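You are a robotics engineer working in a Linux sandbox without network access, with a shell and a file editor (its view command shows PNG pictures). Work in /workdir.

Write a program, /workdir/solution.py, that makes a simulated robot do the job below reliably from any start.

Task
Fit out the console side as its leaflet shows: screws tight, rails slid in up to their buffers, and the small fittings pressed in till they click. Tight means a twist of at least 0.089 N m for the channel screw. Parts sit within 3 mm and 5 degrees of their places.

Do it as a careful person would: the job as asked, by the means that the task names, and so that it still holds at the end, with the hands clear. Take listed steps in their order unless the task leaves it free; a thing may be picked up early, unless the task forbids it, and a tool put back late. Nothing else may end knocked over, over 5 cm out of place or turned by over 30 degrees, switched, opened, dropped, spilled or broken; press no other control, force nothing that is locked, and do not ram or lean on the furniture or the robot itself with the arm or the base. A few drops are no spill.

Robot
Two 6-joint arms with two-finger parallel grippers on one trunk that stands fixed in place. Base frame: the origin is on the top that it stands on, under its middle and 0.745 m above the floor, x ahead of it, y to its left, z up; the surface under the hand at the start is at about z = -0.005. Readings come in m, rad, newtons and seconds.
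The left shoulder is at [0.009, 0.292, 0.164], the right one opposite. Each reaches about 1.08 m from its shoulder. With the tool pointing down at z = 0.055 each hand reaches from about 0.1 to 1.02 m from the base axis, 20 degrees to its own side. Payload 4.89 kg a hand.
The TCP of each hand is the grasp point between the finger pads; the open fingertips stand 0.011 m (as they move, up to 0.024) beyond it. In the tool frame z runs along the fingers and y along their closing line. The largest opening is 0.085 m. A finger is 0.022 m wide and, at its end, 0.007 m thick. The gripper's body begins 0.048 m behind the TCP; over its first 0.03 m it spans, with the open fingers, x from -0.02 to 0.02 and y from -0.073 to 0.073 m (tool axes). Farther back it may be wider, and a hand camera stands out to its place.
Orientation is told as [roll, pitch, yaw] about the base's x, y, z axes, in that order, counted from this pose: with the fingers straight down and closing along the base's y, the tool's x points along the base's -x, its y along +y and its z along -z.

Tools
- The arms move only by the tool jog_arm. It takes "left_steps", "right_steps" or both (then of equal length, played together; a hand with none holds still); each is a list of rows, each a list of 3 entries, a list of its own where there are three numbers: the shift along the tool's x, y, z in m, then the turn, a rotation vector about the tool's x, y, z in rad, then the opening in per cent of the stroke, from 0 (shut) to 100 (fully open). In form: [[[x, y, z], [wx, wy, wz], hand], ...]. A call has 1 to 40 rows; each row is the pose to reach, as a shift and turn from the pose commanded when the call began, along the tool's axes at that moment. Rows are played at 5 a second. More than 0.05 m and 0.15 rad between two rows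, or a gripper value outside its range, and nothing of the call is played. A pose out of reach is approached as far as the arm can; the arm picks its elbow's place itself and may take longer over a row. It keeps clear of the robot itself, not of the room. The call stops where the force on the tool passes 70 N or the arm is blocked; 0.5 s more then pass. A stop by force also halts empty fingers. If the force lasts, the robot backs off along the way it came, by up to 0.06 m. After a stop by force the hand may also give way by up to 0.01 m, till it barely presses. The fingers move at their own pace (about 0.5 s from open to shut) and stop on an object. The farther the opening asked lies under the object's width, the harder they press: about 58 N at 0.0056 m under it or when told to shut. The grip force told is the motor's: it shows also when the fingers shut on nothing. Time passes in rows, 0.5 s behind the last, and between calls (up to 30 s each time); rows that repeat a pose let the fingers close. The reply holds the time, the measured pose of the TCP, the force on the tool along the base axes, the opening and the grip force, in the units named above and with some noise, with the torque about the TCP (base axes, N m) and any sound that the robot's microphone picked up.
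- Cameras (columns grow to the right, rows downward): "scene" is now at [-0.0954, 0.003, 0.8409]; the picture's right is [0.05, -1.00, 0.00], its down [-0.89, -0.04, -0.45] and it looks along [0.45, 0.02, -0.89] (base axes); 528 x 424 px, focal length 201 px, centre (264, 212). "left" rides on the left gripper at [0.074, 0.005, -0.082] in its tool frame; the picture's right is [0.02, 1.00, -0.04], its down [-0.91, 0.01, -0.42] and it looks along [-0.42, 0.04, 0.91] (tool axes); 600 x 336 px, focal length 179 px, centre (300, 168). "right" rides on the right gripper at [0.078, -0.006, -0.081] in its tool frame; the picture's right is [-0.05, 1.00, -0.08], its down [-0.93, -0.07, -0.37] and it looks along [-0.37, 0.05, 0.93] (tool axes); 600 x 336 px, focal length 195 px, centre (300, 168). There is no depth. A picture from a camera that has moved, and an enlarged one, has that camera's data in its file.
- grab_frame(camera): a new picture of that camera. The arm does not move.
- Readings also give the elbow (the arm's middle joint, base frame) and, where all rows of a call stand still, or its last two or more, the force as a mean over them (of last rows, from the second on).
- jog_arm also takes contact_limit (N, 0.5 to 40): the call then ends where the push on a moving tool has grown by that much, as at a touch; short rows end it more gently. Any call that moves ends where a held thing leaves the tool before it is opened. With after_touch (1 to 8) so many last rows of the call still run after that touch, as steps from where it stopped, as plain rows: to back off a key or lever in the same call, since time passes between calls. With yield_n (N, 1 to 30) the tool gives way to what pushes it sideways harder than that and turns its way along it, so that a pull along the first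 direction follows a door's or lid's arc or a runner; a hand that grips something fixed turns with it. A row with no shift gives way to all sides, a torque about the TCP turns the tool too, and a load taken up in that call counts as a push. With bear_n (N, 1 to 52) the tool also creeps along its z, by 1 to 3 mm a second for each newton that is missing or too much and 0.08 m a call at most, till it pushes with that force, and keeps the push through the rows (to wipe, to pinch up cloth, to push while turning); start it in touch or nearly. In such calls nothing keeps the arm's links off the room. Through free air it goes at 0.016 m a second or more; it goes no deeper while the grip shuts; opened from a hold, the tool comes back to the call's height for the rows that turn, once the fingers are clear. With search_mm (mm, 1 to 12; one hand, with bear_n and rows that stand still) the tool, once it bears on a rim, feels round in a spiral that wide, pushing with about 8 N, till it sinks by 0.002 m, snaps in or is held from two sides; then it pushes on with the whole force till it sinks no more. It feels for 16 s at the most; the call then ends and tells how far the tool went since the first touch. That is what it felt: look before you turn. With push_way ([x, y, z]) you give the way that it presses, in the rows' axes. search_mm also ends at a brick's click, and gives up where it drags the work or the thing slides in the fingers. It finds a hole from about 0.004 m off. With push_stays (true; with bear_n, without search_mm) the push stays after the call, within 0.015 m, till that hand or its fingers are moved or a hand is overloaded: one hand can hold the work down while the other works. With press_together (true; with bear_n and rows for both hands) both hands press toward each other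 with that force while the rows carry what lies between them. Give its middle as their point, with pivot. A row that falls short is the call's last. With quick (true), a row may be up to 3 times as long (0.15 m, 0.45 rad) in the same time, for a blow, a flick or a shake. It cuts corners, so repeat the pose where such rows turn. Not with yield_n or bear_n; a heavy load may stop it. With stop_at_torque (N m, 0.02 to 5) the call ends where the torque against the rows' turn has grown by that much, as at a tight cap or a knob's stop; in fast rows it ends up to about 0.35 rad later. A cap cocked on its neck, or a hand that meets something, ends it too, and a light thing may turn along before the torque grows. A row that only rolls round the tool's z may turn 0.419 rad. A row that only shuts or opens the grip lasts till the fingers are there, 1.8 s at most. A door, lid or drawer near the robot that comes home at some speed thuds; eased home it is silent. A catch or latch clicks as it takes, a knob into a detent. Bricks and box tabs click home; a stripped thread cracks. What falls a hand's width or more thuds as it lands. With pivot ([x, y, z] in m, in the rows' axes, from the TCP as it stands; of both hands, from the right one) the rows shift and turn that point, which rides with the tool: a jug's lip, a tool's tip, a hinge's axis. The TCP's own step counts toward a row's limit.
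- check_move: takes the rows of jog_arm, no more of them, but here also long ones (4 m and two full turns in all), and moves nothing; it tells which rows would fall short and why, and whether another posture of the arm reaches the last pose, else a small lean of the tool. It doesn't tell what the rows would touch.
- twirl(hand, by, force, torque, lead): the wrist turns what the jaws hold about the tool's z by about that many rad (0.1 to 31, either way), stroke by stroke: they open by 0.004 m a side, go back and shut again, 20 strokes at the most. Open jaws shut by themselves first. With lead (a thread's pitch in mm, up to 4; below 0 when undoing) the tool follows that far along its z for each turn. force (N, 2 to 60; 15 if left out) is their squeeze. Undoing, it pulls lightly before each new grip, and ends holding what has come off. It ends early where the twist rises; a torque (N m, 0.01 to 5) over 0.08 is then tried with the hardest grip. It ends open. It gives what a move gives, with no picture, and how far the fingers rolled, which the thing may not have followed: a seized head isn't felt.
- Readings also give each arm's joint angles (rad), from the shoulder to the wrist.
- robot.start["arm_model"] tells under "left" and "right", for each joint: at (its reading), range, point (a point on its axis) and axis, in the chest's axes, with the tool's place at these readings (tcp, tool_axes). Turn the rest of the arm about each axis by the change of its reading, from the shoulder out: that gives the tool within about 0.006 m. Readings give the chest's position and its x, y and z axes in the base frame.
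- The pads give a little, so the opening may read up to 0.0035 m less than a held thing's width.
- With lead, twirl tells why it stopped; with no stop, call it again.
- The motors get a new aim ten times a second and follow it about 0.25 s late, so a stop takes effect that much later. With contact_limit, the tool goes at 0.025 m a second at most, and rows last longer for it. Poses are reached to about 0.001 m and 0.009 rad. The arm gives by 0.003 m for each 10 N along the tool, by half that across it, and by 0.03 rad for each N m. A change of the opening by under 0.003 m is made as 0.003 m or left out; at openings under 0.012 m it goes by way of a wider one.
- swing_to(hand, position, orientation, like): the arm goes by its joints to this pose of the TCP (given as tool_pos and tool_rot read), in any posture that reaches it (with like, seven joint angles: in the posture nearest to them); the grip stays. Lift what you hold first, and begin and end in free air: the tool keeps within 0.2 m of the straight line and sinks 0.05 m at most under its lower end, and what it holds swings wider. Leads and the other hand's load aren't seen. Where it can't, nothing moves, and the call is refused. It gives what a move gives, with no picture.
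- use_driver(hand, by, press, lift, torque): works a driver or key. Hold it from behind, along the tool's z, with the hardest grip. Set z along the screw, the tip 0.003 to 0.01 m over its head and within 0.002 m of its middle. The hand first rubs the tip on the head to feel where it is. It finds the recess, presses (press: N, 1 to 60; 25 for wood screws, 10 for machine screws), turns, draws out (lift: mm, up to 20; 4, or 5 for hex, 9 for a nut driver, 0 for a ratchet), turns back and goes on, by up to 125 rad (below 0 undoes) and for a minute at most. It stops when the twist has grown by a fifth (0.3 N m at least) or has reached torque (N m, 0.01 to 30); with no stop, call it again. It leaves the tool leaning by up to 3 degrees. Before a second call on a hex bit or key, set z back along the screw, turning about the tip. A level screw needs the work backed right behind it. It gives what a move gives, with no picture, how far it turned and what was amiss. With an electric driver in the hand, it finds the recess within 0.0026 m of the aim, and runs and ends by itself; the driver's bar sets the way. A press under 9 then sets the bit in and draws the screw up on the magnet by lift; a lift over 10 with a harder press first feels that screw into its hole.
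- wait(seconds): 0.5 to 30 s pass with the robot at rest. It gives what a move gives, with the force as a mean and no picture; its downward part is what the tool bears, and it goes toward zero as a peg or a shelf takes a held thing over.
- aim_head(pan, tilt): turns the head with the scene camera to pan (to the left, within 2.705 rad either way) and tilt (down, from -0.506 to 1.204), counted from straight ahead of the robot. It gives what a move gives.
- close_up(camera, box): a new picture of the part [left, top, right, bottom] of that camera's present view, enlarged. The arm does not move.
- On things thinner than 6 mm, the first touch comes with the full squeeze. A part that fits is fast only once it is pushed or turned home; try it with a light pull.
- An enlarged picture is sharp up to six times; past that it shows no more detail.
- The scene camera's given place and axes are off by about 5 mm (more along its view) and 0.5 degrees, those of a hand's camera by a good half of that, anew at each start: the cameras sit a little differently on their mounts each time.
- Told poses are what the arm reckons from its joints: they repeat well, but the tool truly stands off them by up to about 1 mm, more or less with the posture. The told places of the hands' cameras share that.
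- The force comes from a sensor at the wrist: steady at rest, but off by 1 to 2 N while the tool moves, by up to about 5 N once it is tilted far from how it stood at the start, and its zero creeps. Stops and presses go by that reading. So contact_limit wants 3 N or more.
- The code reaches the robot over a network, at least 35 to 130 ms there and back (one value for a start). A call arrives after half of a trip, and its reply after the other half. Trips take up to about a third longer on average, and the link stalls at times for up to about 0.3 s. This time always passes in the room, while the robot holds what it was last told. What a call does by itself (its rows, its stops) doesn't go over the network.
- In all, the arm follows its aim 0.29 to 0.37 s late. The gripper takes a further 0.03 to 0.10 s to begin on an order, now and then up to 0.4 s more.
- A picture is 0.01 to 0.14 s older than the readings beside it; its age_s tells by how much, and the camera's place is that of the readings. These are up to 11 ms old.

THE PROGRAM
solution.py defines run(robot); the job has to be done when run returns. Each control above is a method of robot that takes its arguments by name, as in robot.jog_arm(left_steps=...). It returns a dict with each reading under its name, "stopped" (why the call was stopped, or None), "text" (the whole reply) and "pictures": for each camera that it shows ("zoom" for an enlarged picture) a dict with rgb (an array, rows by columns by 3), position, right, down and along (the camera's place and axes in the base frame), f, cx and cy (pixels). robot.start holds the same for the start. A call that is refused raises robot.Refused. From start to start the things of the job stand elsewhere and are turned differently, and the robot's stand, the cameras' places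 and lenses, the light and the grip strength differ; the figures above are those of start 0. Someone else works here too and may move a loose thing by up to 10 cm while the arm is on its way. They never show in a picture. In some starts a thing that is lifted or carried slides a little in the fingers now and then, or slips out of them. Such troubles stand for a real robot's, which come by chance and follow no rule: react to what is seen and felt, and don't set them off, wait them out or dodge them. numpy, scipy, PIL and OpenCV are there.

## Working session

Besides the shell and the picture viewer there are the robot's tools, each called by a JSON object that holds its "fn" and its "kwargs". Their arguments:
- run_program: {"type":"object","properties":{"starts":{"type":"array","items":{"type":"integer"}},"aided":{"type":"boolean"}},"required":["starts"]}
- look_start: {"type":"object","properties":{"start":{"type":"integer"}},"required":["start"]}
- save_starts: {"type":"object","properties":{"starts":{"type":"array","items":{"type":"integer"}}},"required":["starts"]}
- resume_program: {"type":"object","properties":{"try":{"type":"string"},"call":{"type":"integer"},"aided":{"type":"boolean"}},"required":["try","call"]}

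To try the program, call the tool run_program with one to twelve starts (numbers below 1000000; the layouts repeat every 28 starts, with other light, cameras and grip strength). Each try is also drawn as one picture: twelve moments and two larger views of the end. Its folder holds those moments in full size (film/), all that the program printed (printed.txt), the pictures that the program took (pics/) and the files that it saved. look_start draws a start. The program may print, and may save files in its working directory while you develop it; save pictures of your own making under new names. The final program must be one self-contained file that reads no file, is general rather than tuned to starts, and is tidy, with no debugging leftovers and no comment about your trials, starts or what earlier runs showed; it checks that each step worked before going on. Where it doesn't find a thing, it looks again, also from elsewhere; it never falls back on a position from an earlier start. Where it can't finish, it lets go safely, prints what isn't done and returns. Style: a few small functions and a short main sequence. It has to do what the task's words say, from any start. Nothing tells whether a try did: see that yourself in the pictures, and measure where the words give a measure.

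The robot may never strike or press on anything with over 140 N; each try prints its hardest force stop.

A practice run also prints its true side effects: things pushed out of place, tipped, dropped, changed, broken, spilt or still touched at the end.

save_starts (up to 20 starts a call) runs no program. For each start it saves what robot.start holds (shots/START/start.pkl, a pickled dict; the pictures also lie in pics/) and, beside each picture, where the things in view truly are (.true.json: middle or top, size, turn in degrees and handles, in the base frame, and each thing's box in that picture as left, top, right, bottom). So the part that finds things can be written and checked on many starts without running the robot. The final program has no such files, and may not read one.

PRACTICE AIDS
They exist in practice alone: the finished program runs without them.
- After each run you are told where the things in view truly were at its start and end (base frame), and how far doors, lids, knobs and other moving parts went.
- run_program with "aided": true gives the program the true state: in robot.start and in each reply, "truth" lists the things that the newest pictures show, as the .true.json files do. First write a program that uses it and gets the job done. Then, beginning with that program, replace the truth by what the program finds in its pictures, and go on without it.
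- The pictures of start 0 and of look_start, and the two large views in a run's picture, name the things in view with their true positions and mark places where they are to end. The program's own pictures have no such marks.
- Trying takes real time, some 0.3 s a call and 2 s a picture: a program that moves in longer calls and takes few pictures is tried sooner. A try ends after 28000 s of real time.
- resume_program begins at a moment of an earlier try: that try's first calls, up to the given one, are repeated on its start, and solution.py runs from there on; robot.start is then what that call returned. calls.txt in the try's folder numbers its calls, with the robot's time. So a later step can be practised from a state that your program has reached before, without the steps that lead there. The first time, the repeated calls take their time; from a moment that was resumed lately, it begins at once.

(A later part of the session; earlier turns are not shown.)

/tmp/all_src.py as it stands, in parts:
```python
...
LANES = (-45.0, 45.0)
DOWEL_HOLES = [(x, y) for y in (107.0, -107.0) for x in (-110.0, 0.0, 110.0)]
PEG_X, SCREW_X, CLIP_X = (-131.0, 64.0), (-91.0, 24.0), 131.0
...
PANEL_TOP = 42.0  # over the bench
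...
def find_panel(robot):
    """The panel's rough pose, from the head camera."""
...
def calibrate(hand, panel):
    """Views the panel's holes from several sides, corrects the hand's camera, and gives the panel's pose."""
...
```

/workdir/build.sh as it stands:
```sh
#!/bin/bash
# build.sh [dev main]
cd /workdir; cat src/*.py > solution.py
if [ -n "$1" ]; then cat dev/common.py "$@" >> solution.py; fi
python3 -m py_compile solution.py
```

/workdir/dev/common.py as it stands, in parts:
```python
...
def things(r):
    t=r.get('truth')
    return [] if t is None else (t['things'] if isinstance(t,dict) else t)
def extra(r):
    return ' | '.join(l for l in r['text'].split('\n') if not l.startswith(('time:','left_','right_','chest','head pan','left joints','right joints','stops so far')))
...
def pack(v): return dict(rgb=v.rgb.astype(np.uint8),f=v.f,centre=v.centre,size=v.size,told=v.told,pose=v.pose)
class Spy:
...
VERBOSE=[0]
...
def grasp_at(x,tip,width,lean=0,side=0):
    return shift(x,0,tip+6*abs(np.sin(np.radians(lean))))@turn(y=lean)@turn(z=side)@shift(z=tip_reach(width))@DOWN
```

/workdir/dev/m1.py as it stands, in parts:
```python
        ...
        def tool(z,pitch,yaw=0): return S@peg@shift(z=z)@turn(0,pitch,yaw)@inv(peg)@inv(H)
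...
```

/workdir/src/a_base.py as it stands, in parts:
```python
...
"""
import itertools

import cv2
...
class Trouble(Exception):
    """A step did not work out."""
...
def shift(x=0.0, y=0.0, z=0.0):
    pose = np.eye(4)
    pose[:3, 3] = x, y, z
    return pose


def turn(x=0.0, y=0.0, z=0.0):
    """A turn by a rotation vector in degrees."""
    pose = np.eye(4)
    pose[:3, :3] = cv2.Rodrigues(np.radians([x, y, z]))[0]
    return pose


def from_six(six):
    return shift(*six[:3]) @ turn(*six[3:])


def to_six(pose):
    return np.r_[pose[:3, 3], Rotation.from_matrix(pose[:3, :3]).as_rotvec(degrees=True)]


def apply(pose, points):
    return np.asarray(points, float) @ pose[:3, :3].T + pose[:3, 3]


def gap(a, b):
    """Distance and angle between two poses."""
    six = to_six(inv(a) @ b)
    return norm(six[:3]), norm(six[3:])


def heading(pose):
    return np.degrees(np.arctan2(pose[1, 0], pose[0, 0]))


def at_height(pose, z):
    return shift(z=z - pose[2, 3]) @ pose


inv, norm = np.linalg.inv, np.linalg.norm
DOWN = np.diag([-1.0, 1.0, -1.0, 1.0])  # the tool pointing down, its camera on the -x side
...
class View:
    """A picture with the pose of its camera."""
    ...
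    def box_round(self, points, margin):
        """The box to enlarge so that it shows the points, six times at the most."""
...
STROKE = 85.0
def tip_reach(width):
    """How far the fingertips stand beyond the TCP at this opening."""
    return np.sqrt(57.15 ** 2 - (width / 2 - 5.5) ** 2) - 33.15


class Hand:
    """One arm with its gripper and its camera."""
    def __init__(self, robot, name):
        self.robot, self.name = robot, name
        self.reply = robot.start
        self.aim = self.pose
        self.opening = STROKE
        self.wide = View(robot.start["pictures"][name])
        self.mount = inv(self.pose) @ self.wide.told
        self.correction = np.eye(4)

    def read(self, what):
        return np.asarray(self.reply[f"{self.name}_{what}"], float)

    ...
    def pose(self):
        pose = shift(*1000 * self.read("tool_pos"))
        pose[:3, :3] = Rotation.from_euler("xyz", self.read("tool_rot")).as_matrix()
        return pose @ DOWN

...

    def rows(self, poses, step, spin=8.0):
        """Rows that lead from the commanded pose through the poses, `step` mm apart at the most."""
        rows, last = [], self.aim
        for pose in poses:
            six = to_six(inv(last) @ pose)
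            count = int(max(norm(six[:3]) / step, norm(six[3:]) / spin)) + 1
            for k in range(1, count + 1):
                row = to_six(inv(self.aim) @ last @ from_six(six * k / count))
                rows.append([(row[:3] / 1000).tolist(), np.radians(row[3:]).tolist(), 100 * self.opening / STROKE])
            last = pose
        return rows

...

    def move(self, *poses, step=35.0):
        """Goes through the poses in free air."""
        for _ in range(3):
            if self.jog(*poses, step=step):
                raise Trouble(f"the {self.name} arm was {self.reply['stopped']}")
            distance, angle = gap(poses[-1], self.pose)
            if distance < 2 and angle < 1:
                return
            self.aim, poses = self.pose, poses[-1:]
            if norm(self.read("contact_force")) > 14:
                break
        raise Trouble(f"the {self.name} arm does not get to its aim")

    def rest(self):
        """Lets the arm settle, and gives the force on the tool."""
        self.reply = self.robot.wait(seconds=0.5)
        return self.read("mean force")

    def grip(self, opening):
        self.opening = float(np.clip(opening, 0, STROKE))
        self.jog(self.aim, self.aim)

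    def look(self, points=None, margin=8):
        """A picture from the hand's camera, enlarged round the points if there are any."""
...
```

```bash
cd /workdir && cat > src/c_parts.py <<'E'


# ---------------------------------------------------------------- the things and their places

def box(x, y, z):
    """The corners of a box. Each side is a span, or a length centred on zero."""
    return np.array(list(itertools.product(*(s if np.ndim(s) else (-s / 2, s / 2) for s in (x, y, z)))), float)


def rod(diameter, z, x=0.0):
    rim = diameter / 2 * np.exp(2j * np.pi * np.arange(16) / 16)
    return np.array([(x + p.real, p.imag, level) for p in rim for level in z])


@dataclasses.dataclass(eq=False)
class Kind:
    """A kind of thing. Its frame has z up and x along it; the fingers close along y."""
    name: str
    solids: list
    turns: tuple = (0,)  # the turns about z that leave it as it is
    width: float = 0.0  # between the fingers
    tips: float = 0.0  # the level of the fingertips
    spots: tuple = (0,)  # where along x it may be held, the best first
    entry: float = 0.0  # how far it goes into its seat

    def __post_init__(self):
        corners = np.vstack(self.solids)
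        self.bounds = corners.min(0), corners.max(0)


ROUND = tuple(range(0, 360, 30))
CHANNEL = Kind("channel", [box(250, 45, (0, 13.5))], (0,), 45, 3, (45, 65, 85, 100, 20, -10, -40), 6)
RAIL = Kind("rail", [box(228, 38, (0, 12.3))], (0,), 38, 1, (-25, -45, -65, -5))
SCREW = Kind("screw", [rod(9, (12, 16)), rod(4.6, (0, 12))], ROUND, 9, 10, entry=2.5)
BUFFER = Kind("buffer", [box(16, 26, (0, 21))], (0, 180), 26, 12.5, entry=8)
CATCH = Kind("catch", [box(44, 12, (0, 9.5)), box((-22, -10), 12, (9.5, 14)), box(29, 7, (-4, 0))], (0,), 12, 2,
             (0, -6, 6), 4)
CLIP = Kind("clip", [box(34, 16, (0, 18)), rod(4.6, (-8, 0), -10), rod(4.6, (-8, 0), 10)], (0, 180), 16, 6, entry=8)
DOWEL = Kind("dowel", [rod(8, (0, 30))], ROUND, 8, 18, entry=12)

TRAY_TOP, RACK_TOP = 16 - PANEL_TOP, 9 - PANEL_TOP
CHANNEL_FLOOR = 2.5
SEATS = {
    CHANNEL: [shift(-21, y) for y in LANES],
    SCREW: [shift(x, y) for y in LANES for x in SCREW_X],
    BUFFER: [shift(92, y, CHANNEL_FLOOR) for y in LANES],
    RAIL: [shift(-30, y, CHANNEL_FLOOR) for y in LANES],
    CATCH: [shift(-80, y, CHANNEL_FLOOR + 12) for y in LANES],
    CLIP: [shift(CLIP_X, y) @ turn(z=90) for y in LANES],
    DOWEL: [shift(x, y, -DOWEL.entry) for x, y in DOWEL_HOLES],
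}
E
cat > src/f_room.py <<'E'


# ---------------------------------------------------------------- the arms in the room

def arm_shape(side, tool, opening):
    """The arm and its hand as balls (x, y, z, radius), and the spare to the ends of its reach in mm."""
    base, axis = np.array([60, 420 * side, 164.0]), tool[:3, 2]
    wrist = tool[:3, 3] - 242 * axis
    radius = norm((wrist - base)[:2])
    pan = np.arctan2(*(wrist - base)[1::-1]) + side * np.arcsin(134 / max(radius, 134))
    out, left = np.array([np.cos(pan), np.sin(pan), 0]), np.array([-np.sin(pan), np.cos(pan), 0])
    inward, back = -side * left, np.cross(left, axis)
    back /= norm(back)
    forearm_end = wrist + 100 * back - 127 * inward
    span = complex((forearm_end - base) @ out, forearm_end[2] - base[2])
    lift = np.angle(span) + np.arccos(min((425 ** 2 - 392 ** 2 + abs(span) ** 2) / (850 * abs(span)), 1))
    elbow = base + 425 * (np.cos(lift) * out + (0, 0, np.sin(lift))) + 7 * inward
    arm = [(*elbow, 48), (*elbow + 20 * inward, 65), (*forearm_end - 20 * inward, 52), (*wrist + 50 * back, 50)]
    arm += [(*forearm_end + way * inward, 52) for way in (30, 80, 127)]
    arm += [(*forearm_end + share * (elbow - forearm_end), 48) for share in (0.15, 0.3, 0.45)]
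    half, tip = opening / 2, tip_reach(opening)
    finger = [(x, half + y, tip - z, r) for x in (-7, 7) for y, z, r in ((3, 3.5, 3.5), (6, 13, 7), (6, 25, 8))]
    finger += [(0, half + 9, tip - 38, 13), (0, half + 16, tip - 53, 16), (0, 0.6 * half + 36, tip - 70, 17),
               (0, 0.2 * half + 52, tip - 85, 18), (0, 35, -90, 25)]
    hand = np.array([(x, way * y, z, r) for x, y, z, r in finger for way in (1, -1)]
                    + [(0, 0, z, 47) for z in (-100, -140, -190, -242)] + [(84, 0, -92, 32), (50, 0, -120, 30)])
    roll = np.degrees(np.arccos(np.clip(back @ tool[:3, 0], -1, 1)))
    spare = min(800 - abs(span), radius - 190, 168 - roll)
    return np.vstack([arm, np.c_[apply(tool, hand[:, :3]), hand[:, 3]]]), spare


@dataclasses.dataclass(eq=False)
class Thing:
    kind: Kind
    pose: np.ndarray
    fitted: bool = False


class Room:
    """The workplace round the panel, and the things seen in it."""

    FIXTURES = {"bench": ((-2000, -2000, -500), (2000, 2000, -PANEL_TOP)),
                "side wall": ((600, -2000, -500), (2000, 2000, 2000)),
                "back wall": ((-2000, 430, -500), (2000, 2000, 2000)),
                "jig": ((-170, -140, -500), (170, 140, -8)),
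                "panel": ((-150, -120, -500), (150, 120, 0)),
                "tray": ((195, -140, -500), (435, 40, TRAY_TOP))}

    def __init__(self, panel):
        self.panel, self.things = panel, []

    def clearance(self, balls, without=None):
        """How far the balls keep off everything but the one thing."""
        blocks = [(self.panel, *bounds) for bounds in self.FIXTURES.values()]
        blocks += [(thing.pose, *thing.kind.bounds) for thing in self.things if thing is not without]
        poses, low, high = (np.array(column, float) for column in zip(*blocks))
        local = (balls[:, :3] - poses[:, None, :3, 3]) @ poses[:, :3, :3]
        outside = np.maximum(low[:, None] - local, local - high[:, None])
        return (norm(np.maximum(outside, 0), axis=2) + np.minimum(outside.max(2), 0) - balls[:, 3]).min()

    def spare(self, hand, tool, opening, without=None):
        balls, reach = arm_shape(hand.side, tool, opening)
        return min(reach, self.clearance(balls, without))

    def spare_along(self, hand, path):
        """The least room on the way, against what its ends have."""
        poses = [a @ from_six(share * to_six(inv(a) @ b)) for a, b in zip([hand.aim] + path, path)
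                 for share in np.linspace(0, 1, 2 + int(gap(a, b)[0] / 20 + gap(a, b)[1] / 10))]
        spares = [self.spare(hand, pose, hand.width) for pose in poses]
        return min(spares) - min(0, spares[0], spares[-1])

    def travel(self, hand, goal, level=60.0, step=35.0):
        """Takes the hand to the goal, with its TCP at least `level` over the panel on the way."""
        ways = []
        for height in self.panel[2, 3] + level + np.array([0, 50, 120, 220]):
            first, last = (at_height(pose, max(pose[2, 3], height)) for pose in (hand.aim, goal))
            middle = shift(*self.panel[:2, 3], max(height, (first[2, 3] + last[2, 3]) / 2))
            as_first, as_last = (middle @ shift(*-pose[:3, 3]) @ pose for pose in (first, last))
            neutral = middle @ turn(z=-45 * hand.side) @ DOWN
            ways += [[first, *via, last, goal] for via in ([], [as_first, as_last], [as_first, neutral, as_last])]
        for way in ways:
            if self.spare_along(hand, way) > -1 and hand.reaches(*way):
                return hand.move(*way, step=step)
        raise Trouble(f"the {hand.name} arm has no free way")
E
python3 - <<'E'
s=open('/workdir/src/a_base.py').read()
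s=s.replace("import itertools\n","import dataclasses\nimport itertools\n")
a=s.index('    def rows(self'); b=s.index('    def move(self')
s=s[:a]+'''    def row(self, pose):
        six = to_six(inv(self.aim) @ pose)
        return [(six[:3] / 1000).tolist(), np.radians(six[3:]).tolist(), 100 * self.opening / STROKE]

    def reaches(self, *poses):
        """Whether the arm can go through the poses without meeting the robot itself or a joint's end."""
        try:
            text = self.robot.check_move(**{f"{self.name}_steps": [self.row(pose) for pose in poses]})["text"]
        except self.robot.Refused:
            return False
        return "every row is in reach" in text

    def jog(self, *poses, step=35.0, rows=0, **options):
        """Goes through the poses and stays for some rows. Tells why it stopped early, if it did."""
        path = []
        for start, end in zip((self.aim,) + poses, poses):
            six = to_six(inv(start) @ end)
            count = int(max(norm(six[:3]) / step, norm(six[3:]) / 8) + 0.99)
            path += [start @ from_six(six * (k + 1) / count) for k in range(count)]
        path += [poses[-1]] * max(rows, 1 - len(path))
        for k in range(0, len(path), 40):
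            part = path[k:k + 40]
            self.reply = self.robot.jog_arm(**{f"{self.name}_steps": [self.row(pose) for pose in part]}, **options)
            self.aim = self.pose if self.reply["stopped"] or "bear_n" in options else part[-1]
            if self.reply["stopped"]:
                break
        return self.reply["stopped"]

'''+s[b:]
s=s.replace("self.jog(self.aim, self.aim)","self.jog(self.aim, rows=2)")
s=s.replace("""        self.robot, self.name = robot, name
""","""        self.robot, self.name, self.side = robot, name, 1 if name == "left" else -1
""")
open('/workdir/src/a_base.py','w').write(s)
E
cat > dev/m6.py <<'E'
TN={CHANNEL:('runner channel',3.75),RAIL:('runner rail',13),SCREW:('channel screw',8),BUFFER:('runner buffer',10.5),CATCH:('release catch',5),CLIP:('panel clip',5),DOWEL:('fluted dowel',15)}
def run(robot):
    robot=Spy(robot); VERBOSE[0]=0; D=[]; L,R=Hand(robot,'left'),Hand(robot,'right'); log=[]
    def rec(tag,v,**k):
        D.append(dict(tag=tag,v=pack(v),T=robot.now,L=L.pose,R=R.pose,w=L.width,**k)); return v
    try: body(robot,L,R,rec,D)
    finally: _pk.dump(D,open('D.pkl','wb'))
def body(robot,L,R,rec,D):
    PN=find_panel(robot); room=Room(PN); P0=PN
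    sv=View(robot.grab_frame(camera='scene')['pictures']['scene'])
    R.move(shift(*R.aim[:2,3]+(60,0),430)@DOWN,shift(480,-250,560)@DOWN,shift(360,-170,660)@DOWN)
    L.move(at_height(L.aim,360),shift(380,150,330)@DOWN)
    PN=room.panel=calibrate(L,PN); print('panel',six(PN)[[0,1,2,5]],to_six(inv(PN)@P0)[[0,1,2,5]])
    D.append(dict(tag='cal',PN=PN,P0=P0,Lc=L.correction,Lm=L.mount))
    L.move(shift(380,250,400)@DOWN,shift(400,350,560)@DOWN)
    rec('scene',View(robot.grab_frame(camera='scene')['pictures']['scene']))
    for n,pts in (('leaf',[(-350,150,-42),(180,400,230)]),('drv',[(150,50,-42),(500,300,190)]),('tray',[(180,-150,-26),(450,50,0)]),('rack',[(-500,-200,-42),(-170,220,-42)])):
        rec('scene_'+n,View(robot.close_up(camera='scene',box=sv.box_round(apply(PN,pts),4))['pictures']['zoom']))
    for n,u,v,z in(('rack',-300,60,230),('tray',230,-40,150)):
        for dv in (0,50,100):
            try: room.travel(L,PN@shift(u,v+dv,z)@turn(z=90 if n=='rack' else 0)@turn(y=dv/6+(10 if n=='rack' else -15))@DOWN,level=200); break
            except Trouble as e: print(n,dv,e)
        L.rest(); rec('over_'+n,L.look()); rec('overz_'+n,L.look(apply(PN,[(-500,-180,-33),(-170,200,-33)] if n=='rack' else [(195,-140,-26),(435,40,-26)])))
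    for t in robot.T:
        c=1000*np.array(t['centre']); s=1000*np.array(t['size']); p=shift(*c)@turn(z=t['yaw'])
        if 'driver' in t['name'] or 'block' in t['name']: room.things.append(Thing(Kind(t['name'],[box(*s)]),p,True))
        if 'side leaflet' in t['name']: room.things.append(Thing(Kind('leaflet',[box(420,(0,60),(0,300))]),at_height(p,PN[2,3]-42)@shift(y=-96)@turn(x=-28),True))
    def truth(kind,src):
        out=[]
        for t in src:
            if t['name']==TN[kind][0]:
                p=shift(*1000*np.array(t['centre']))@turn(z=t['yaw']-90*(kind is CLIP))@shift(z=-TN[kind][1]); out.append((p,t['tilt']))
        return out
    for kind in TN:
        room.things+=[Thing(kind,p) for p,_ in truth(kind,robot.T)]
    def nearest(kind,P): return min(truth(kind,robot.now),key=lambda t:gap(t[0],P)[0],default=(None,None))
    def plan(kind,seat):
        C=[]
        for n,th in enumerate(sorted([t for t in room.things if t.kind is kind and not t.fitted],key=lambda t:gap(t.pose,PN)[0])):
            for spin,(k,x),lean,side in itertools.product(kind.turns,enumerate(kind.spots),(0,10,-10,20,-20,30,-30,38,45,-45),(0,180) if len(kind.turns)==1 else (0,)):
                g=grasp_at(x,kind.tips,kind.width,lean,side); P=th.pose@turn(z=spin)
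                yaw=abs(heading(inv(PN)@P@turn(z=side-10)))
                C.append((abs(lean)+6*k+yaw/12+n*3,len(C),th,P,g))
        for c,_,th,P,g in sorted(C):
            G=P@g; V=G@shift(z=-50)
            if min(room.spare(L,p,kind.width+10,th) for p in (G,V,at_height(G,PN[2,3]+75)))<0: continue
            Ss=[seat@turn(z=s) for s in kind.turns]; Ss=[S for S in Ss if kind is not SCREW or abs((inv(PN)@S)[0,1])>.9]
            Ss=sorted([S for S in Ss if room.spare(L,shift(z=12)@S@g,kind.width+10)>0],key=lambda S:gap(S,P)[1]+.1*abs(heading(inv(PN)@S)-20))
            mid=shift(*PN[:2,3],PN[2,3]+130)@shift(*-G[:3,3])@G
            if Ss and L.reaches(at_height(L.aim,max(L.aim[2,3],130)),mid,at_height(V,max(V[2,3],PN[2,3]+75)),V,G,at_height(G,PN[2,3]+75)): return th,P,g,Ss[0]
        raise Trouble('no grasp')
    def down(): return (-L.aim[2,:3]).tolist()
    for kind in (CHANNEL,SCREW,BUFFER,RAIL,CATCH,CLIP,DOWEL):
      out=[]
      for seat in SEATS[kind]:
       for attempt in range(3):
        try:
            th,P,g,S=plan(kind,PN@seat); L.opening=kind.width+14; corners=box(*np.transpose(kind.bounds))
            room.travel(L,P@g@shift(z=-50),75); L.rest(); rec('pre',L.look(apply(P,corners),15),kind=kind.name,P=P)
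            Q,tilt=nearest(kind,P)
            if Q is None or gap(Q,P)[0]>3:
                print('MOVED',kind.name,robot.n,apply(inv(PN),P[:3,3]).round(),Q is not None and to_six(inv(P)@Q).round(),tilt)
                L.move(L.aim@shift(z=-60)); rec('moved',L.look()); 
                new=[p for p,_ in truth(kind,robot.now) if all(gap(p,t.pose)[0]>4 for t in room.things)]
                if new: th.pose=new[0]; print(' to',six(inv(PN)@new[0]).round())
                else: room.things.remove(th)
                continue
            G=P@g; L.opening=kind.width+10; L.move(G@shift(z=-20))
            if L.jog(G,contact_limit=10,step=4): out.append('touch%.0f'%gap(G,L.pose)[0])
            L.grip(kind.width+4); L.grip(0)
            if L.reply['stopped']: out.append('gripstop')
            e=to_six(g@inv(L.pose)@P); H=shift(*(inv(L.pose)@P)[:3,3]*(1,0,1))@shift(*-inv(g)[:3,3])@inv(g)
            room.things.remove(th); L.move(shift(z=14)@L.aim,step=4)
            ent=shift(-240,0,12) if kind is RAIL else shift(z=kind.entry+5)
            room.travel(L,S@ent@inv(H),75,step=25); L.rest(); rec('held',L.look(apply(L.pose@H,corners),15),kind=kind.name,H=H,S=S)
            Q,tilt=nearest(kind,L.pose@H); d=apply(inv(L.pose),Q[:3,3])-H[:3,3]
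            if norm(d)>1.7 or tilt>1:
                print('SLID',kind.name,robot.n,d.round(1),tilt); H=shift(*d*(1,0,1))@H; L.move(shift(z=4)@S@ent@inv(H))
            now=lambda: to_six(inv(S)@L.pose@H)
            if kind is RAIL:
                L.move(S@shift(-240,0,.5)@inv(H),step=10); x=(inv(H))[0,3]
                if L.jog(S@shift(-133-x,0,.5)@inv(H),contact_limit=10,step=5): out.append('jam%.0f'%now()[0])
                L.grip(50); L.move(shift(z=35)@L.aim); L.grip(0)
                p=grasp_at(-125,2,0); L.move(S@shift(-145-x,0,35)@p); L.move(S@shift(-145-x)@p,step=10); L.jog(S@shift(8)@p,contact_limit=10,step=5)
                L.move(shift(z=40)@L.aim@shift(x=10))
            else:
                if kind is CHANNEL: L.move(S@shift(85,0,8)@turn(y=1)@shift(-85)@inv(H)); L.jog(shift(z=-8)@L.aim,contact_limit=5,step=1.5)
                else: L.jog(shift(z=-3)@S@inv(H),contact_limit=5,step=1.5)
                z=(inv(S)@L.pose@H@shift(85*(kind is CHANNEL)))[2,3]; out.append('%.1f'%z)
                if z>kind.entry-(1.5 if kind is CHANNEL else .7): L.jog(L.aim,rows=2,bear_n=10,search_mm=3,push_way=down()); out.append('s%.1f'%now()[2])
                if kind is CHANNEL:
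                    for y in (0,1,-1,0): L.jog(S@shift(85,0,0)@turn(0,-.3,y)@shift(-85)@inv(H))
                elif kind is not SCREW and 'snap' not in L.reply['text']:
                    for f in (20,35,50):
                        L.jog(L.aim,rows=6,bear_n=f,push_way=down())
                        if 'snap' in L.reply['text']: out.append('snap%d'%f); break
                L.grip(kind.width+10); L.move(shift(z=30)@L.aim)
            L.move(shift(z=20)@L.aim); rec('done',L.look(apply(S,corners),15),kind=kind.name,S=S); Q,tilt=nearest(kind,S)
            if Q is None or gap(Q,S)[0]>1.8: print('BAD',kind.name,robot.n,Q is not None and to_six(inv(S)@Q).round(1),tilt)
            room.things.append(Thing(kind,S,True)); break
        except Trouble as e:
            print('TROUBLE',kind.name,robot.n,str(e)[:130],extra(L.reply)[:40],apply(inv(PN),L.pose[:3,3]).round(),L.width)
            if 'no grasp' in str(e): break
            L.rest(); L.opening=60; L.move(shift(z=50)@L.aim); rec('lost',L.look(),kind=kind.name)
            for p,t in truth(kind,robot.now):
                if all(gap(p,x.pose)[0]>4 for x in room.things):
                    print(' lies',six(inv(PN)@p).round(),t)
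                    if t<5: room.things.append(Thing(kind,p))
      print(kind.name,' '.join(out))
      if kind is SCREW:
        L.opening=85; room.travel(L,shift(400,330,300)@DOWN); R.move(shift(480,-200,450)@DOWN,shift(*PN[:2,3]+(40,0),300)@DOWN); PR=calibrate(R,PN); print('R',to_six(inv(PN)@PR)[[0,1,2,5]]); D.append(dict(tag='calR',PR=PR,Rc=R.correction,Rm=R.mount))
        th=[t for t in room.things if 'electric' in t.kind.name][0]
        G=min([at_height(th.pose,PN[2,3]+159)@turn(z=a)@DOWN for a in (0,90,180,270)],key=lambda G:-min(8,room.spare(R,G,56,th))+abs(heading(G@DOWN))/50)
        R.opening=70; room.travel(R,shift(z=90)@G,280); R.rest(); rec('drv',R.look()); rec('drvz',R.look(apply(G,box(50,50,(-25,120)))))
        t=[t for t in robot.now if 'electric' in t['name']][0]
        if norm(1000*np.array(t['centre'])-th.pose[:3,3])>2: print('MOVED driver',t['centre'],th.pose[:3,3]); return
        R.opening=56; R.move(shift(z=50)@G); R.jog(G,contact_limit=10,step=5); R.grip(46); R.grip(0); room.things.remove(th); R.move(shift(z=85)@G,step=10); tip=shift(z=195); out=[]
        for k,seat in enumerate(SEATS[SCREW]):
            T=shift(*(PR@seat)[:3,3]+(0,0,20))@shift(*-G[:3,3])@G@inv(tip); room.travel(R,shift(z=20)@T,245,step=25)
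            if k==0: room.travel(L,PN@shift(-230,0,110)@turn(y=-50)@DOWN); L.rest()
            R.rest(); rec('bit',L.look(apply(R.pose@tip,[(0,0,10),(0,0,-40)])))
            R.move(T,step=5); R.reply=robot.use_driver(hand='right',by=100,press=20,lift=4); R.aim=R.pose; out.append('%.1f'%to_six(inv(T)@R.pose)[2]+('' if 'twist has grown' in R.reply['text'] else extra(R.reply)[-40:])); R.move(shift(z=25)@R.aim)
        room.travel(R,shift(z=85)@G,245,step=25); R.jog(G,contact_limit=6,step=5); print('driver',' '.join(out),gap(G,R.pose)[0]); R.grip(56); R.move(shift(z=70)@G); room.things.append(th)
        R.move(shift(480,-250,560)@DOWN,shift(360,-170,660)@DOWN)
E
./build.sh dev/m6.py
```

```text
(no output)
```

{"fn": "run_program", "kwargs": {"starts": [1,12], "aided": true}}

```text
start 1: the program crashed; ended at 46 s after 45 calls; force stops 0; side effects: none; picture: runs/022_start1/film.png
truly, at the start (base frame, m): runner channel middle [0.182, 0.4, 0.003], turned -87.0 degrees; runner rail middle [0.348, 0.404, 0.012], turned -99.0 degrees; runner channel middle [0.274, 0.405, 0.003], turned -94.0 degrees; runner rail middle [0.426, 0.404, 0.012], turned -85.0 degrees; runner buffer middle [0.281, -0.175, 0.017], turned -84.0 degrees; release catch middle [0.321, -0.199, 0.011], turned -91.0 degrees; panel clip middle [0.276, -0.258, 0.011], turned -1.0 degrees; runner buffer middle [0.266, -0.215, 0.017], turned -86.0 degrees; release catch middle [0.319, -0.289, 0.011], turned -91.0 degrees; panel clip middle [0.274, -0.323, 0.011], turned -1.0 degrees; electric cross screwdriver middle [0.509, -0.27, 0.149], turned -129.0 degrees; way bar (green end pushed in: it drives in; red: o middle [0.505, -0.267, 0.099], slid to 0.005 (shut -0.005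, open 0.005); cross screwdriver middle [0.562, -0.205, 0.091], turned -129.0 degrees; electric cross screwdriver shaft middle [0.51, -0.27, 0.046], turned to 0.1 degrees (shut 0.0, open 360.0); tool block middle [0.537, -0.237, 0.025], turned -129.0 degrees; console side middle [0.307, 0.072, 0.023], turned -91.0 degrees
truly, at the end (base frame, m): runner channel middle [0.182, 0.4, 0.003], turned -87.0 degrees; runner rail middle [0.348, 0.404, 0.012], turned -99.0 degrees; runner channel middle [0.274, 0.405, 0.003], turned -94.0 degrees; runner rail middle [0.426, 0.404, 0.012], turned -85.0 degrees; runner buffer middle [0.281, -0.175, 0.017], turned -84.0 degrees; release catch middle [0.321, -0.199, 0.011], turned -91.0 degrees; panel clip middle [0.276, -0.258, 0.011], turned -1.0 degrees; runner buffer middle [0.266, -0.215, 0.017], turned -86.0 degrees; release catch middle [0.319, -0.289, 0.011], turned -91.0 degrees; panel clip middle [0.274, -0.323, 0.011], turned -1.0 degrees; channel screw middle [0.23, -0.167, 0.008], turned -91.0 degrees; channel screw middle [0.229, -0.217, 0.008], turned -91.0 degrees; channel screw middle [0.227, -0.267, 0.008], turned -91.0 degrees; channel screw middle [0.226, -0.317, 0.008], turned -91.0 degrees; fluted dowel middle [0.187, -0.141, 0.009], turned -91.0 degrees; fluted dowel middle [0.186, -0.181, 0.009], turned -91.0 degrees
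truly, parts that move: way bar (green end pushed in: it drives in; red: o slides from -5 (shut) to 5 (open) mm: 5 at the start, 5 to 5 on the way, 5 at the end; electric cross screwdriver shaft turns from 0 (shut) to 360 (open) degrees: 0.1 at the start, 0.1 to 0.1 on the way, 0.1 at the end
panel [306.66  71.19  32.61 -91.17] [ 9.88 -8.31  4.39  0.32]
Traceback (most recent call last):
  File "solution.py", line 495, in run
    try: body(robot,L,R,rec,D)
         ~~~~^^^^^^^^^^^^^^^^^
  File "solution.py", line 514, in body
    c=1000*np.array(t['centre']); s=1000*np.array(t['size']); p=shift(*c)@turn(z=t['yaw'])
                                                  ~^^^^^^^^
KeyError: 'size'

start 12: the program crashed; ended at 229 s after 204 calls; force stops 0; side effects: none; picture: runs/022_start12/film.png
truly, at the start (base frame, m): runner channel middle [0.061, 0.21, 0.004], turned -83.0 degrees; runner rail middle [0.224, 0.241, 0.013], turned -79.0 degrees; runner channel middle [0.14, 0.232, 0.004], turned -84.0 degrees; runner rail middle [0.294, 0.264, 0.013], turned -79.0 degrees; runner buffer middle [0.286, -0.294, 0.018], turned -71.0 degrees; release catch middle [0.326, -0.349, 0.012], turned -77.0 degrees; panel clip middle [0.297, -0.417, 0.012], turned 13.0 degrees; runner buffer middle [0.277, -0.335, 0.018], turned -88.0 degrees; release catch middle [0.346, -0.436, 0.012], turned -77.0 degrees; panel clip middle [0.311, -0.48, 0.012], turned 13.0 degrees; channel screw middle [0.23, -0.34, 0.009], turned -77.0 degrees; channel screw middle [0.241, -0.389, 0.009], turned -77.0 degrees; fluted dowel middle [0.2, -0.403, 0.01], turned -77.0 degrees; fluted dowel middle [0.209, -0.442, 0.01], turned -77.0 degrees; fluted dowel middle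 [0.218, -0.481, 0.01], turned -77.0 degrees; fluted dowel middle [0.227, -0.52, 0.01], turned -77.0 degrees
truly, at the end (base frame, m): runner channel middle [0.198, -0.079, 0.037], turned -77.0 degrees; runner rail middle [0.224, 0.241, 0.013], turned -79.0 degrees; runner channel middle [0.285, -0.059, 0.037], turned -77.0 degrees; runner rail middle [0.294, 0.264, 0.013], turned -79.0 degrees; runner buffer middle [0.286, -0.294, 0.018], turned -71.0 degrees; release catch middle [0.326, -0.349, 0.012], turned -77.0 degrees; panel clip middle [0.297, -0.417, 0.012], turned 13.0 degrees; runner buffer middle [0.277, -0.335, 0.018], turned -88.0 degrees; release catch middle [0.346, -0.436, 0.012], turned -77.0 degrees; panel clip middle [0.311, -0.48, 0.012], turned 13.0 degrees; channel screw middle [0.182, -0.011, 0.041], turned 14.0 degrees; channel screw middle [0.208, -0.123, 0.041], turned 14.0 degrees; channel screw middle [0.269, 0.009, 0.041], turned 13.0 degrees; channel screw middle [0.295, -0.103, 0.041], turned 13.0 degrees; fluted dowel middle [0.182, -0.325, 0.01], turned -77.0 degrees; console side middle [0.246, -0.09, 0.024], turned -77.0 degrees
panel [246.07 -89.56  32.9  -76.97] [ 1.5  -2.9   4.1   0.22]
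SLID channel 60 [0.  0.6 5. ] 3
SLID channel 86 [ 1.3 -0.5  5.7] 3
channel 0.5 0.7
SLID screw 130 [ 0.1 -0.9  0.6] 3
SLID screw 150 [ 0.8 -0.4  0.2] 2
SLID screw 170 [-0.1 -0.6 -0.1] 3
screw -0.6 -0.5 -0.7 -0.1
Traceback (most recent call last):
  File "solution.py", line 495, in run
    try: body(robot,L,R,rec,D)
         ~~~~^^^^^^^^^^^^^^^^^
  File "solution.py", line 600, in body
    L.opening=85; room.travel(L,shift(400,330,300)@DOWN); R.move(shift(480,-200,450)@DOWN,shift(*PN[:2,3]+(40,0),300)@DOWN); PR=calibrate(R,PN); print('R',to_six(inv(PN)@PR)[[0,1,2,5]]); D.append(dict(tag='calR',PR=PR,Rc=R.correction,Rm=R.mount))
                                                                                                                                ~~~~~~~~~^^^^^^
  File "solution.py", line 294, in calibrate
    raise Trouble(f"the {hand.name} camera does not make out the panel's holes")
<run_path>.Trouble: the right camera does not make out the panel's holes
```

```bash
cd /workdir && python3 - <<'E'
s=open('dev/m6.py').read()
s=s.replace("    for t in robot.T:\n","    for t in robot.T:\n        if 'size' not in t: continue\n")
s=s.replace("""    R.move(shift(*R.aim[:2,3]+(60,0),430)@DOWN,shift(480,-250,560)@DOWN,shift(360,-170,660)@DOWN)
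    L.move(at_height(L.aim,360),shift(380,150,330)@DOWN)
""","""    L.move(at_height(L.aim,360),shift(420,330,400)@DOWN)
    R.move(shift(*R.aim[:2,3]+(60,0),380)@DOWN,shift(500,-230,380)@DOWN,shift(*PN[:2,3]+(80,0),330)@DOWN)
    PR=calibrate(R,PN); D.append(dict(tag='calR',PR=PR,Rc=R.correction,Rm=R.mount)); PN=room.panel=PR
    room.travel(R,PN@shift(320,170,330)@turn(z=90)@DOWN,300); R.rest(); rec('over_drv',R.look()); rec('overz_drv',R.look(apply(PN,box((200,440),(80,260),(150,185)))))
    R.move(shift(480,-250,560)@DOWN,shift(360,-170,660)@DOWN)
    L.move(shift(380,150,330)@DOWN)
""")
s=s.replace("""R.move(shift(480,-200,450)@DOWN,shift(*PN[:2,3]+(40,0),300)@DOWN); PR=calibrate(R,PN); print('R',to_six(inv(PN)@PR)[[0,1,2,5]]); D.append(dict(tag='calR',PR=PR,Rc=R.correction,Rm=R.mount))""","""R.move(shift(500,-250,520)@DOWN)""")
s=s.replace("to_six(inv(PN)@P0)[[0,1,2,5]])","to_six(inv(PN)@PR)[[0,1,2,5]])")
open('dev/m6.py','w').write(s)
E
./build.sh dev/m6.py
```

```text
(no output)
```

{"fn": "run_program", "kwargs": {"starts": [1,12,4], "aided": true}}

```text
start 1: the program crashed; ended at 267 s after 260 calls; force stops 0; side effects: sp tools power is still touched; picture: runs/023_start1/film.png
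truly, at the start (base frame, m): runner channel middle [0.182, 0.4, 0.003], turned -87.0 degrees; runner rail middle [0.348, 0.404, 0.012], turned -99.0 degrees; runner channel middle [0.274, 0.405, 0.003], turned -94.0 degrees; runner rail middle [0.426, 0.404, 0.012], turned -85.0 degrees; runner buffer middle [0.281, -0.175, 0.017], turned -84.0 degrees; release catch middle [0.321, -0.199, 0.011], turned -91.0 degrees; panel clip middle [0.276, -0.258, 0.011], turned -1.0 degrees; runner buffer middle [0.266, -0.215, 0.017], turned -86.0 degrees; release catch middle [0.319, -0.289, 0.011], turned -91.0 degrees; panel clip middle [0.274, -0.323, 0.011], turned -1.0 degrees; electric cross screwdriver middle [0.509, -0.27, 0.149], turned -129.0 degrees; way bar (green end pushed in: it drives in; red: o middle [0.505, -0.267, 0.099], slid to 0.005 (shut -0.005, open 0.005); cross screwdriver middle [0.562, -0.205, 0.091], turned -129.0 degrees; electric cross screwdriver shaft middle [0.51, -0.27, 0.046], turned to 0.1 degrees (shut 0.0, open 360.0); tool block middle [0.537, -0.237, 0.025], turned -129.0 degrees; console side middle [0.307, 0.072, 0.023], turned -91.0 degrees
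truly, at the end (base frame, m): runner channel middle [0.352, 0.091, 0.036], turned -91.0 degrees; runner rail middle [0.348, 0.404, 0.012], turned -99.0 degrees; runner channel middle [0.262, 0.094, 0.036], turned -91.0 degrees; runner rail middle [0.426, 0.404, 0.012], turned -85.0 degrees; runner buffer middle [0.281, -0.175, 0.017], turned -84.0 degrees; release catch middle [0.321, -0.199, 0.011], turned -91.0 degrees; panel clip middle [0.276, -0.258, 0.011], turned -1.0 degrees; runner buffer middle [0.266, -0.215, 0.017], turned -86.0 degrees; release catch middle [0.319, -0.289, 0.011], turned -91.0 degrees; panel clip middle [0.274, -0.323, 0.011], turned -1.0 degrees; electric cross screwdriver middle [0.262, 0.165, 0.225], turned -129.0 degrees; way bar (green end pushed in: it drives in; red: o middle [0.258, 0.169, 0.174], slid to 0.005 (shut -0.005, open 0.005); console side middle [0.306, 0.072, 0.023], turned -91.0 degrees; console side leaflet middle [0.582, 0.241, 0.123], turned -87.0 degrees
truly, parts that move: way bar (green end pushed in: it drives in; red: o slides from -5 (shut) to 5 (open) mm: 5 at the start, 5 to 5 on the way, 5 at the end; electric cross screwdriver shaft turns from 0 (shut) to 360 (open) degrees: 0.1 at the start, 0.1 to 0.1 on the way, 0.1 at the end
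panel [306.65  71.27  32.55 -91.23] [-0.32 -0.29 -0.08 -0.02]
SLID channel 141 [-1.6  0.2  1.5] 2
channel 0.5 0.2
SLID screw 166 [-0.3 -0.5 -1.2] 4
SLID screw 186 [-0.2 -0.5 -0.9] 4
SLID screw 226 [-0.2  0.1 -1.3] 4
screw -0.5 2.4 s-0.6 -2.2 -1.4
Traceback (most recent call last):
  File "solution.py", line 495, in run
    try: body(robot,L,R,rec,D)
         ~~~~^^^^^^^^^^^^^^^^^
  File "solution.py", line 614, in body
    if k==0: room.travel(L,PN@shift(-230,0,110)@turn(y=-50)@DOWN); L.rest()
             ~~~~~~~~~~~^^^^^^^^^^^^^^^^^^^^^^^^^^^^^^^^^^^^^^^^^
  File "solution.py", line 443, in travel
    raise Trouble(f"the {hand.name} arm has no free way")
<run_path>.Trouble: the left arm has no free way

start 12: the program crashed; ended at 256 s after 234 calls; force stops 0; side effects: sp tools power is still touched; picture: runs/023_start12/film.png
truly, at the start (base frame, m): runner channel middle [0.061, 0.21, 0.004], turned -83.0 degrees; runner rail middle [0.224, 0.241, 0.013], turned -79.0 degrees; runner channel middle [0.14, 0.232, 0.004], turned -84.0 degrees; runner rail middle [0.294, 0.264, 0.013], turned -79.0 degrees; runner buffer middle [0.286, -0.294, 0.018], turned -71.0 degrees; release catch middle [0.326, -0.349, 0.012], turned -77.0 degrees; panel clip middle [0.297, -0.417, 0.012], turned 13.0 degrees; runner buffer middle [0.277, -0.335, 0.018], turned -88.0 degrees; release catch middle [0.346, -0.436, 0.012], turned -77.0 degrees; panel clip middle [0.311, -0.48, 0.012], turned 13.0 degrees; channel screw middle [0.23, -0.34, 0.009], turned -77.0 degrees; channel screw middle [0.241, -0.389, 0.009], turned -77.0 degrees; fluted dowel middle [0.2, -0.403, 0.01], turned -77.0 degrees; fluted dowel middle [0.209, -0.442, 0.01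], turned -77.0 degrees; fluted dowel middle [0.218, -0.481, 0.01], turned -77.0 degrees; fluted dowel middle [0.227, -0.52, 0.01], turned -77.0 degrees
truly, at the end (base frame, m): runner channel middle [0.198, -0.08, 0.037], turned -77.0 degrees; runner rail middle [0.224, 0.241, 0.013], turned -79.0 degrees; runner channel middle [0.285, -0.059, 0.037], turned -77.0 degrees; runner rail middle [0.294, 0.264, 0.013], turned -79.0 degrees; runner buffer middle [0.286, -0.294, 0.018], turned -71.0 degrees; release catch middle [0.326, -0.349, 0.012], turned -77.0 degrees; panel clip middle [0.297, -0.417, 0.012], turned 13.0 degrees; runner buffer middle [0.277, -0.335, 0.018], turned -88.0 degrees; release catch middle [0.346, -0.436, 0.012], turned -77.0 degrees; panel clip middle [0.311, -0.48, 0.012], turned 13.0 degrees; channel screw middle [0.182, -0.012, 0.041], turned 13.0 degrees; fluted dowel middle [0.182, -0.325, 0.01], turned -77.0 degrees; fluted dowel middle [0.191, -0.364, 0.01], turned -77.0 degrees; fluted dowel middle [0.2, -0.403, 0.01], turned -77.0 degrees; fluted dowel middle [0.209, -0.442, 0.01], turned -77.0 degrees; fluted dowel middle [0.218, -0.481, 0.01], turned -77.0 degrees
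truly, parts that move: way bar (green end pushed in: it drives in; red: o slides from -5 (shut) to 5 (open) mm: 5 at the start, 5 to 5 on the way, 5 at the end; electric cross screwdriver shaft turns from 0 (shut) to 360 (open) degrees: 0.1 at the start, 0.1 to 0.1 on the way, 0.1 at the end
panel [246.08 -89.6   33.11 -76.99] [ 0.21 -0.16 -0.55  0.05]
SLID channel 91 [0.4 0.4 4.6] 3
SLID channel 117 [ 1.8 -0.   5.2] 3
channel 0.1 0.4
SLID screw 180 [ 0.6  0.  -0.6] 2
screw -0.8 -0.5 -0.5 -0.8
Traceback (most recent call last):
  File "solution.py", line 495, in run
    try: body(robot,L,R,rec,D)
         ~~~~^^^^^^^^^^^^^^^^^
  File "solution.py", line 614, in body
    if k==0: room.travel(L,PN@shift(-230,0,110)@turn(y=-50)@DOWN); L.rest()
             ~~~~~~~~~~~^^^^^^^^^^^^^^^^^^^^^^^^^^^^^^^^^^^^^^^^^
  File "solution.py", line 443, in travel
    raise Trouble(f"the {hand.name} arm has no free way")
<run_path>.Trouble: the left arm has no free way

start 4: the program crashed; ended at 179 s after 177 calls; force stops 0; side effects: sp screw1 is still touched; picture: runs/023_start4/film.png
truly, at the start (base frame, m): runner channel middle [0.186, 0.399, 0.004], turned -81.0 degrees; runner rail middle [0.324, 0.408, 0.013], turned -81.0 degrees; runner channel middle [0.256, 0.406, 0.004], turned -85.0 degrees; runner rail middle [0.398, 0.459, 0.012], turned -62.0 degrees; runner buffer middle [0.265, -0.145, 0.018], turned -86.0 degrees; release catch middle [0.327, -0.193, 0.012], turned -87.0 degrees; panel clip middle [0.287, -0.256, 0.012], turned 3.0 degrees; runner buffer middle [0.284, -0.185, 0.018], turned -95.0 degrees; release catch middle [0.332, -0.283, 0.012], turned -87.0 degrees; panel clip middle [0.29, -0.32, 0.012], turned 3.0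 degrees; electric cross screwdriver middle [0.441, -0.323, 0.15], turned -72.0 degrees; way bar (green end pushed in: it drives in; red: o middle [0.437, -0.325, 0.1], slid to 0.005 (shut -0.005, open 0.005); cross screwdriver middle [0.416, -0.243, 0.092], turned -72.0 degrees; electric cross screwdriver shaft middle [0.442, -0.323, 0.046], turned to 0.1 degrees (shut 0.0, open 360.0); tool block middle [0.429, -0.282, 0.026], turned -72.0 degrees; console side leaflet middle [0.584, 0.176, 0.124], turned -92.0 degrees
truly, at the end (base frame, m): runner channel middle [0.336, 0.099, 0.037], turned -87.0 degrees; runner rail middle [0.324, 0.408, 0.013], turned -81.0 degrees; runner channel middle [0.246, 0.094, 0.037], turned -87.0 degrees; runner rail middle [0.398, 0.459, 0.012], turned -62.0 degrees; runner buffer middle [0.265, -0.145, 0.018], turned -86.0 degrees; release catch middle [0.327, -0.193, 0.012], turned -87.0 degrees; panel clip middle [0.287, -0.256, 0.012], turned 3.0 degrees; runner buffer middle [0.284, -0.185, 0.018], turned -95.0 degrees; release catch middle [0.332, -0.283, 0.012], turned -87.0 degrees; panel clip middle [0.29, -0.32, 0.012], turned 3.0 degrees; console side middle [0.292, 0.075, 0.024], turned -87.0 degrees; cross screwdriver middle [0.416, -0.243, 0.092], turned -72.0 degrees; console side leaflet middle [0.584, 0.176, 0.124], turned -92.0 degrees; tool block middle [0.429, -0.282, 0.026], turned -72.0 degrees; electric cross screwdriver middle [0.441, -0.323, 0.15], turned -72.0 degrees
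truly, parts that move: way bar (green end pushed in: it drives in; red: o slides from -5 (shut) to 5 (open) mm: 5 at the start, 5 to 5 on the way, 5 at the end; electric cross screwdriver shaft turns from 0 (shut) to 360 (open) degrees: 0.1 at the start, 0.1 to 0.1 on the way, 0.1 at the end
panel [292.24  75.47  33.21 -86.82] [ 0.1   0.25 -0.07  0.01]
SLID channel 133 [-0.8  0.3  3. ] 2
channel 1.2 0.2
Traceback (most recent call last):
  File "solution.py", line 495, in run
    try: body(robot,L,R,rec,D)
         ~~~~^^^^^^^^^^^^^^^^^
  File "solution.py", line 570, in body
    Q,tilt=nearest(kind,L.pose@H); d=apply(inv(L.pose),Q[:3,3])-H[:3,3]
                                                       ~^^^^^^
TypeError: 'NoneType' object is not subscriptable
```

```bash
cd /workdir && cat >> src/f_room.py <<'E'

    def face(self, hand, target, distance, tilts=(0, 15, 30), yaws=(0, -45, -90, 45, -135, 90)):
        """Brings the hand's camera before the target, looking down at one of the tilts and along one of the yaws."""
        for tilt, yaw, slant in itertools.product(tilts, yaws, (10, 22)):
            camera = shift(*target) @ turn(z=yaw * hand.side) @ turn(y=-tilt) @ shift(z=distance)
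            tool = camera @ turn(y=slant) @ DOWN @ shift(*-hand.mount[:3, 3])
            way = self.spare(hand, tool, hand.opening) > 3 and self.way(hand, tool)
            if way:
                return hand.move(*way, rows=3)
        raise Trouble(f"the {hand.name} camera cannot get a view")
E
python3 - <<'E'
s=open('src/f_room.py').read()
s=s.replace('''    def travel(self, hand, goal, level=60.0, step=35.0):
        """Takes the hand to the goal, with its TCP at least `level` over the panel on the way."""
''','''    def way(self, hand, goal, level=75.0):
        """A free way to the goal, if there is one, with the TCP at least `level` over the panel in between."""
''')
s=s.replace('''        for way in ways:
            if self.spare_along(hand, way) > -1 and hand.reaches(*way):
                return hand.move(*way, step=step)
        raise Trouble(f"the {hand.name} arm has no free way")
''','''        return next((way for way in ways if self.spare_along(hand, way) > -1 and hand.reaches(*way)), None)

    def travel(self, hand, goal, level=75.0, step=35.0):
        way = self.way(hand, goal, level)
        if not way:
            raise Trouble(f"the {hand.name} arm has no free way")
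        hand.move(*way, step=step, rows=3)
''')
open('src/f_room.py','w').write(s)
s=open('src/a_base.py').read()
s=s.replace("def move(self, *poses, step=35.0):","def move(self, *poses, step=35.0, rows=0):").replace("if self.jog(*poses, step=step):","if self.jog(*poses, step=step, rows=rows):")
open('src/a_base.py','w').write(s)
s=open('dev/m6.py').read()
s=s.replace("room.travel(L,PN@shift(-230,0,110)@turn(y=-50)@DOWN); L.rest()","""
                for yaws in((-110,-130,-90),(-50,-30,-70)):
                    try: room.face(L,(R.pose@tip)[:3,3],230,(60,50),yaws); rec('bit0',L.look(apply(R.pose@tip,[(0,0,10),(0,0,-40)])))
                    except Trouble as e: print(yaws,e)""")
s=s.replace("Q,tilt=nearest(kind,L.pose@H); d=","Q,tilt=nearest(kind,L.pose@H)\n            if Q is None or gap(Q,L.pose@H)[0]>25: Q,tilt=L.pose@H,0; out.append('unseen')\n            d=")
s=s.replace("if norm(d)>1.7 or tilt>1:","if norm(d)>1.9 or tilt>4:")
s=s.replace("L.rest(); rec('pre'","rec('pre'").replace("L.rest(); rec('held'","rec('held'")
open('dev/m6.py','w').write(s)
E
./build.sh dev/m6.py
```

```text
(no output)
```

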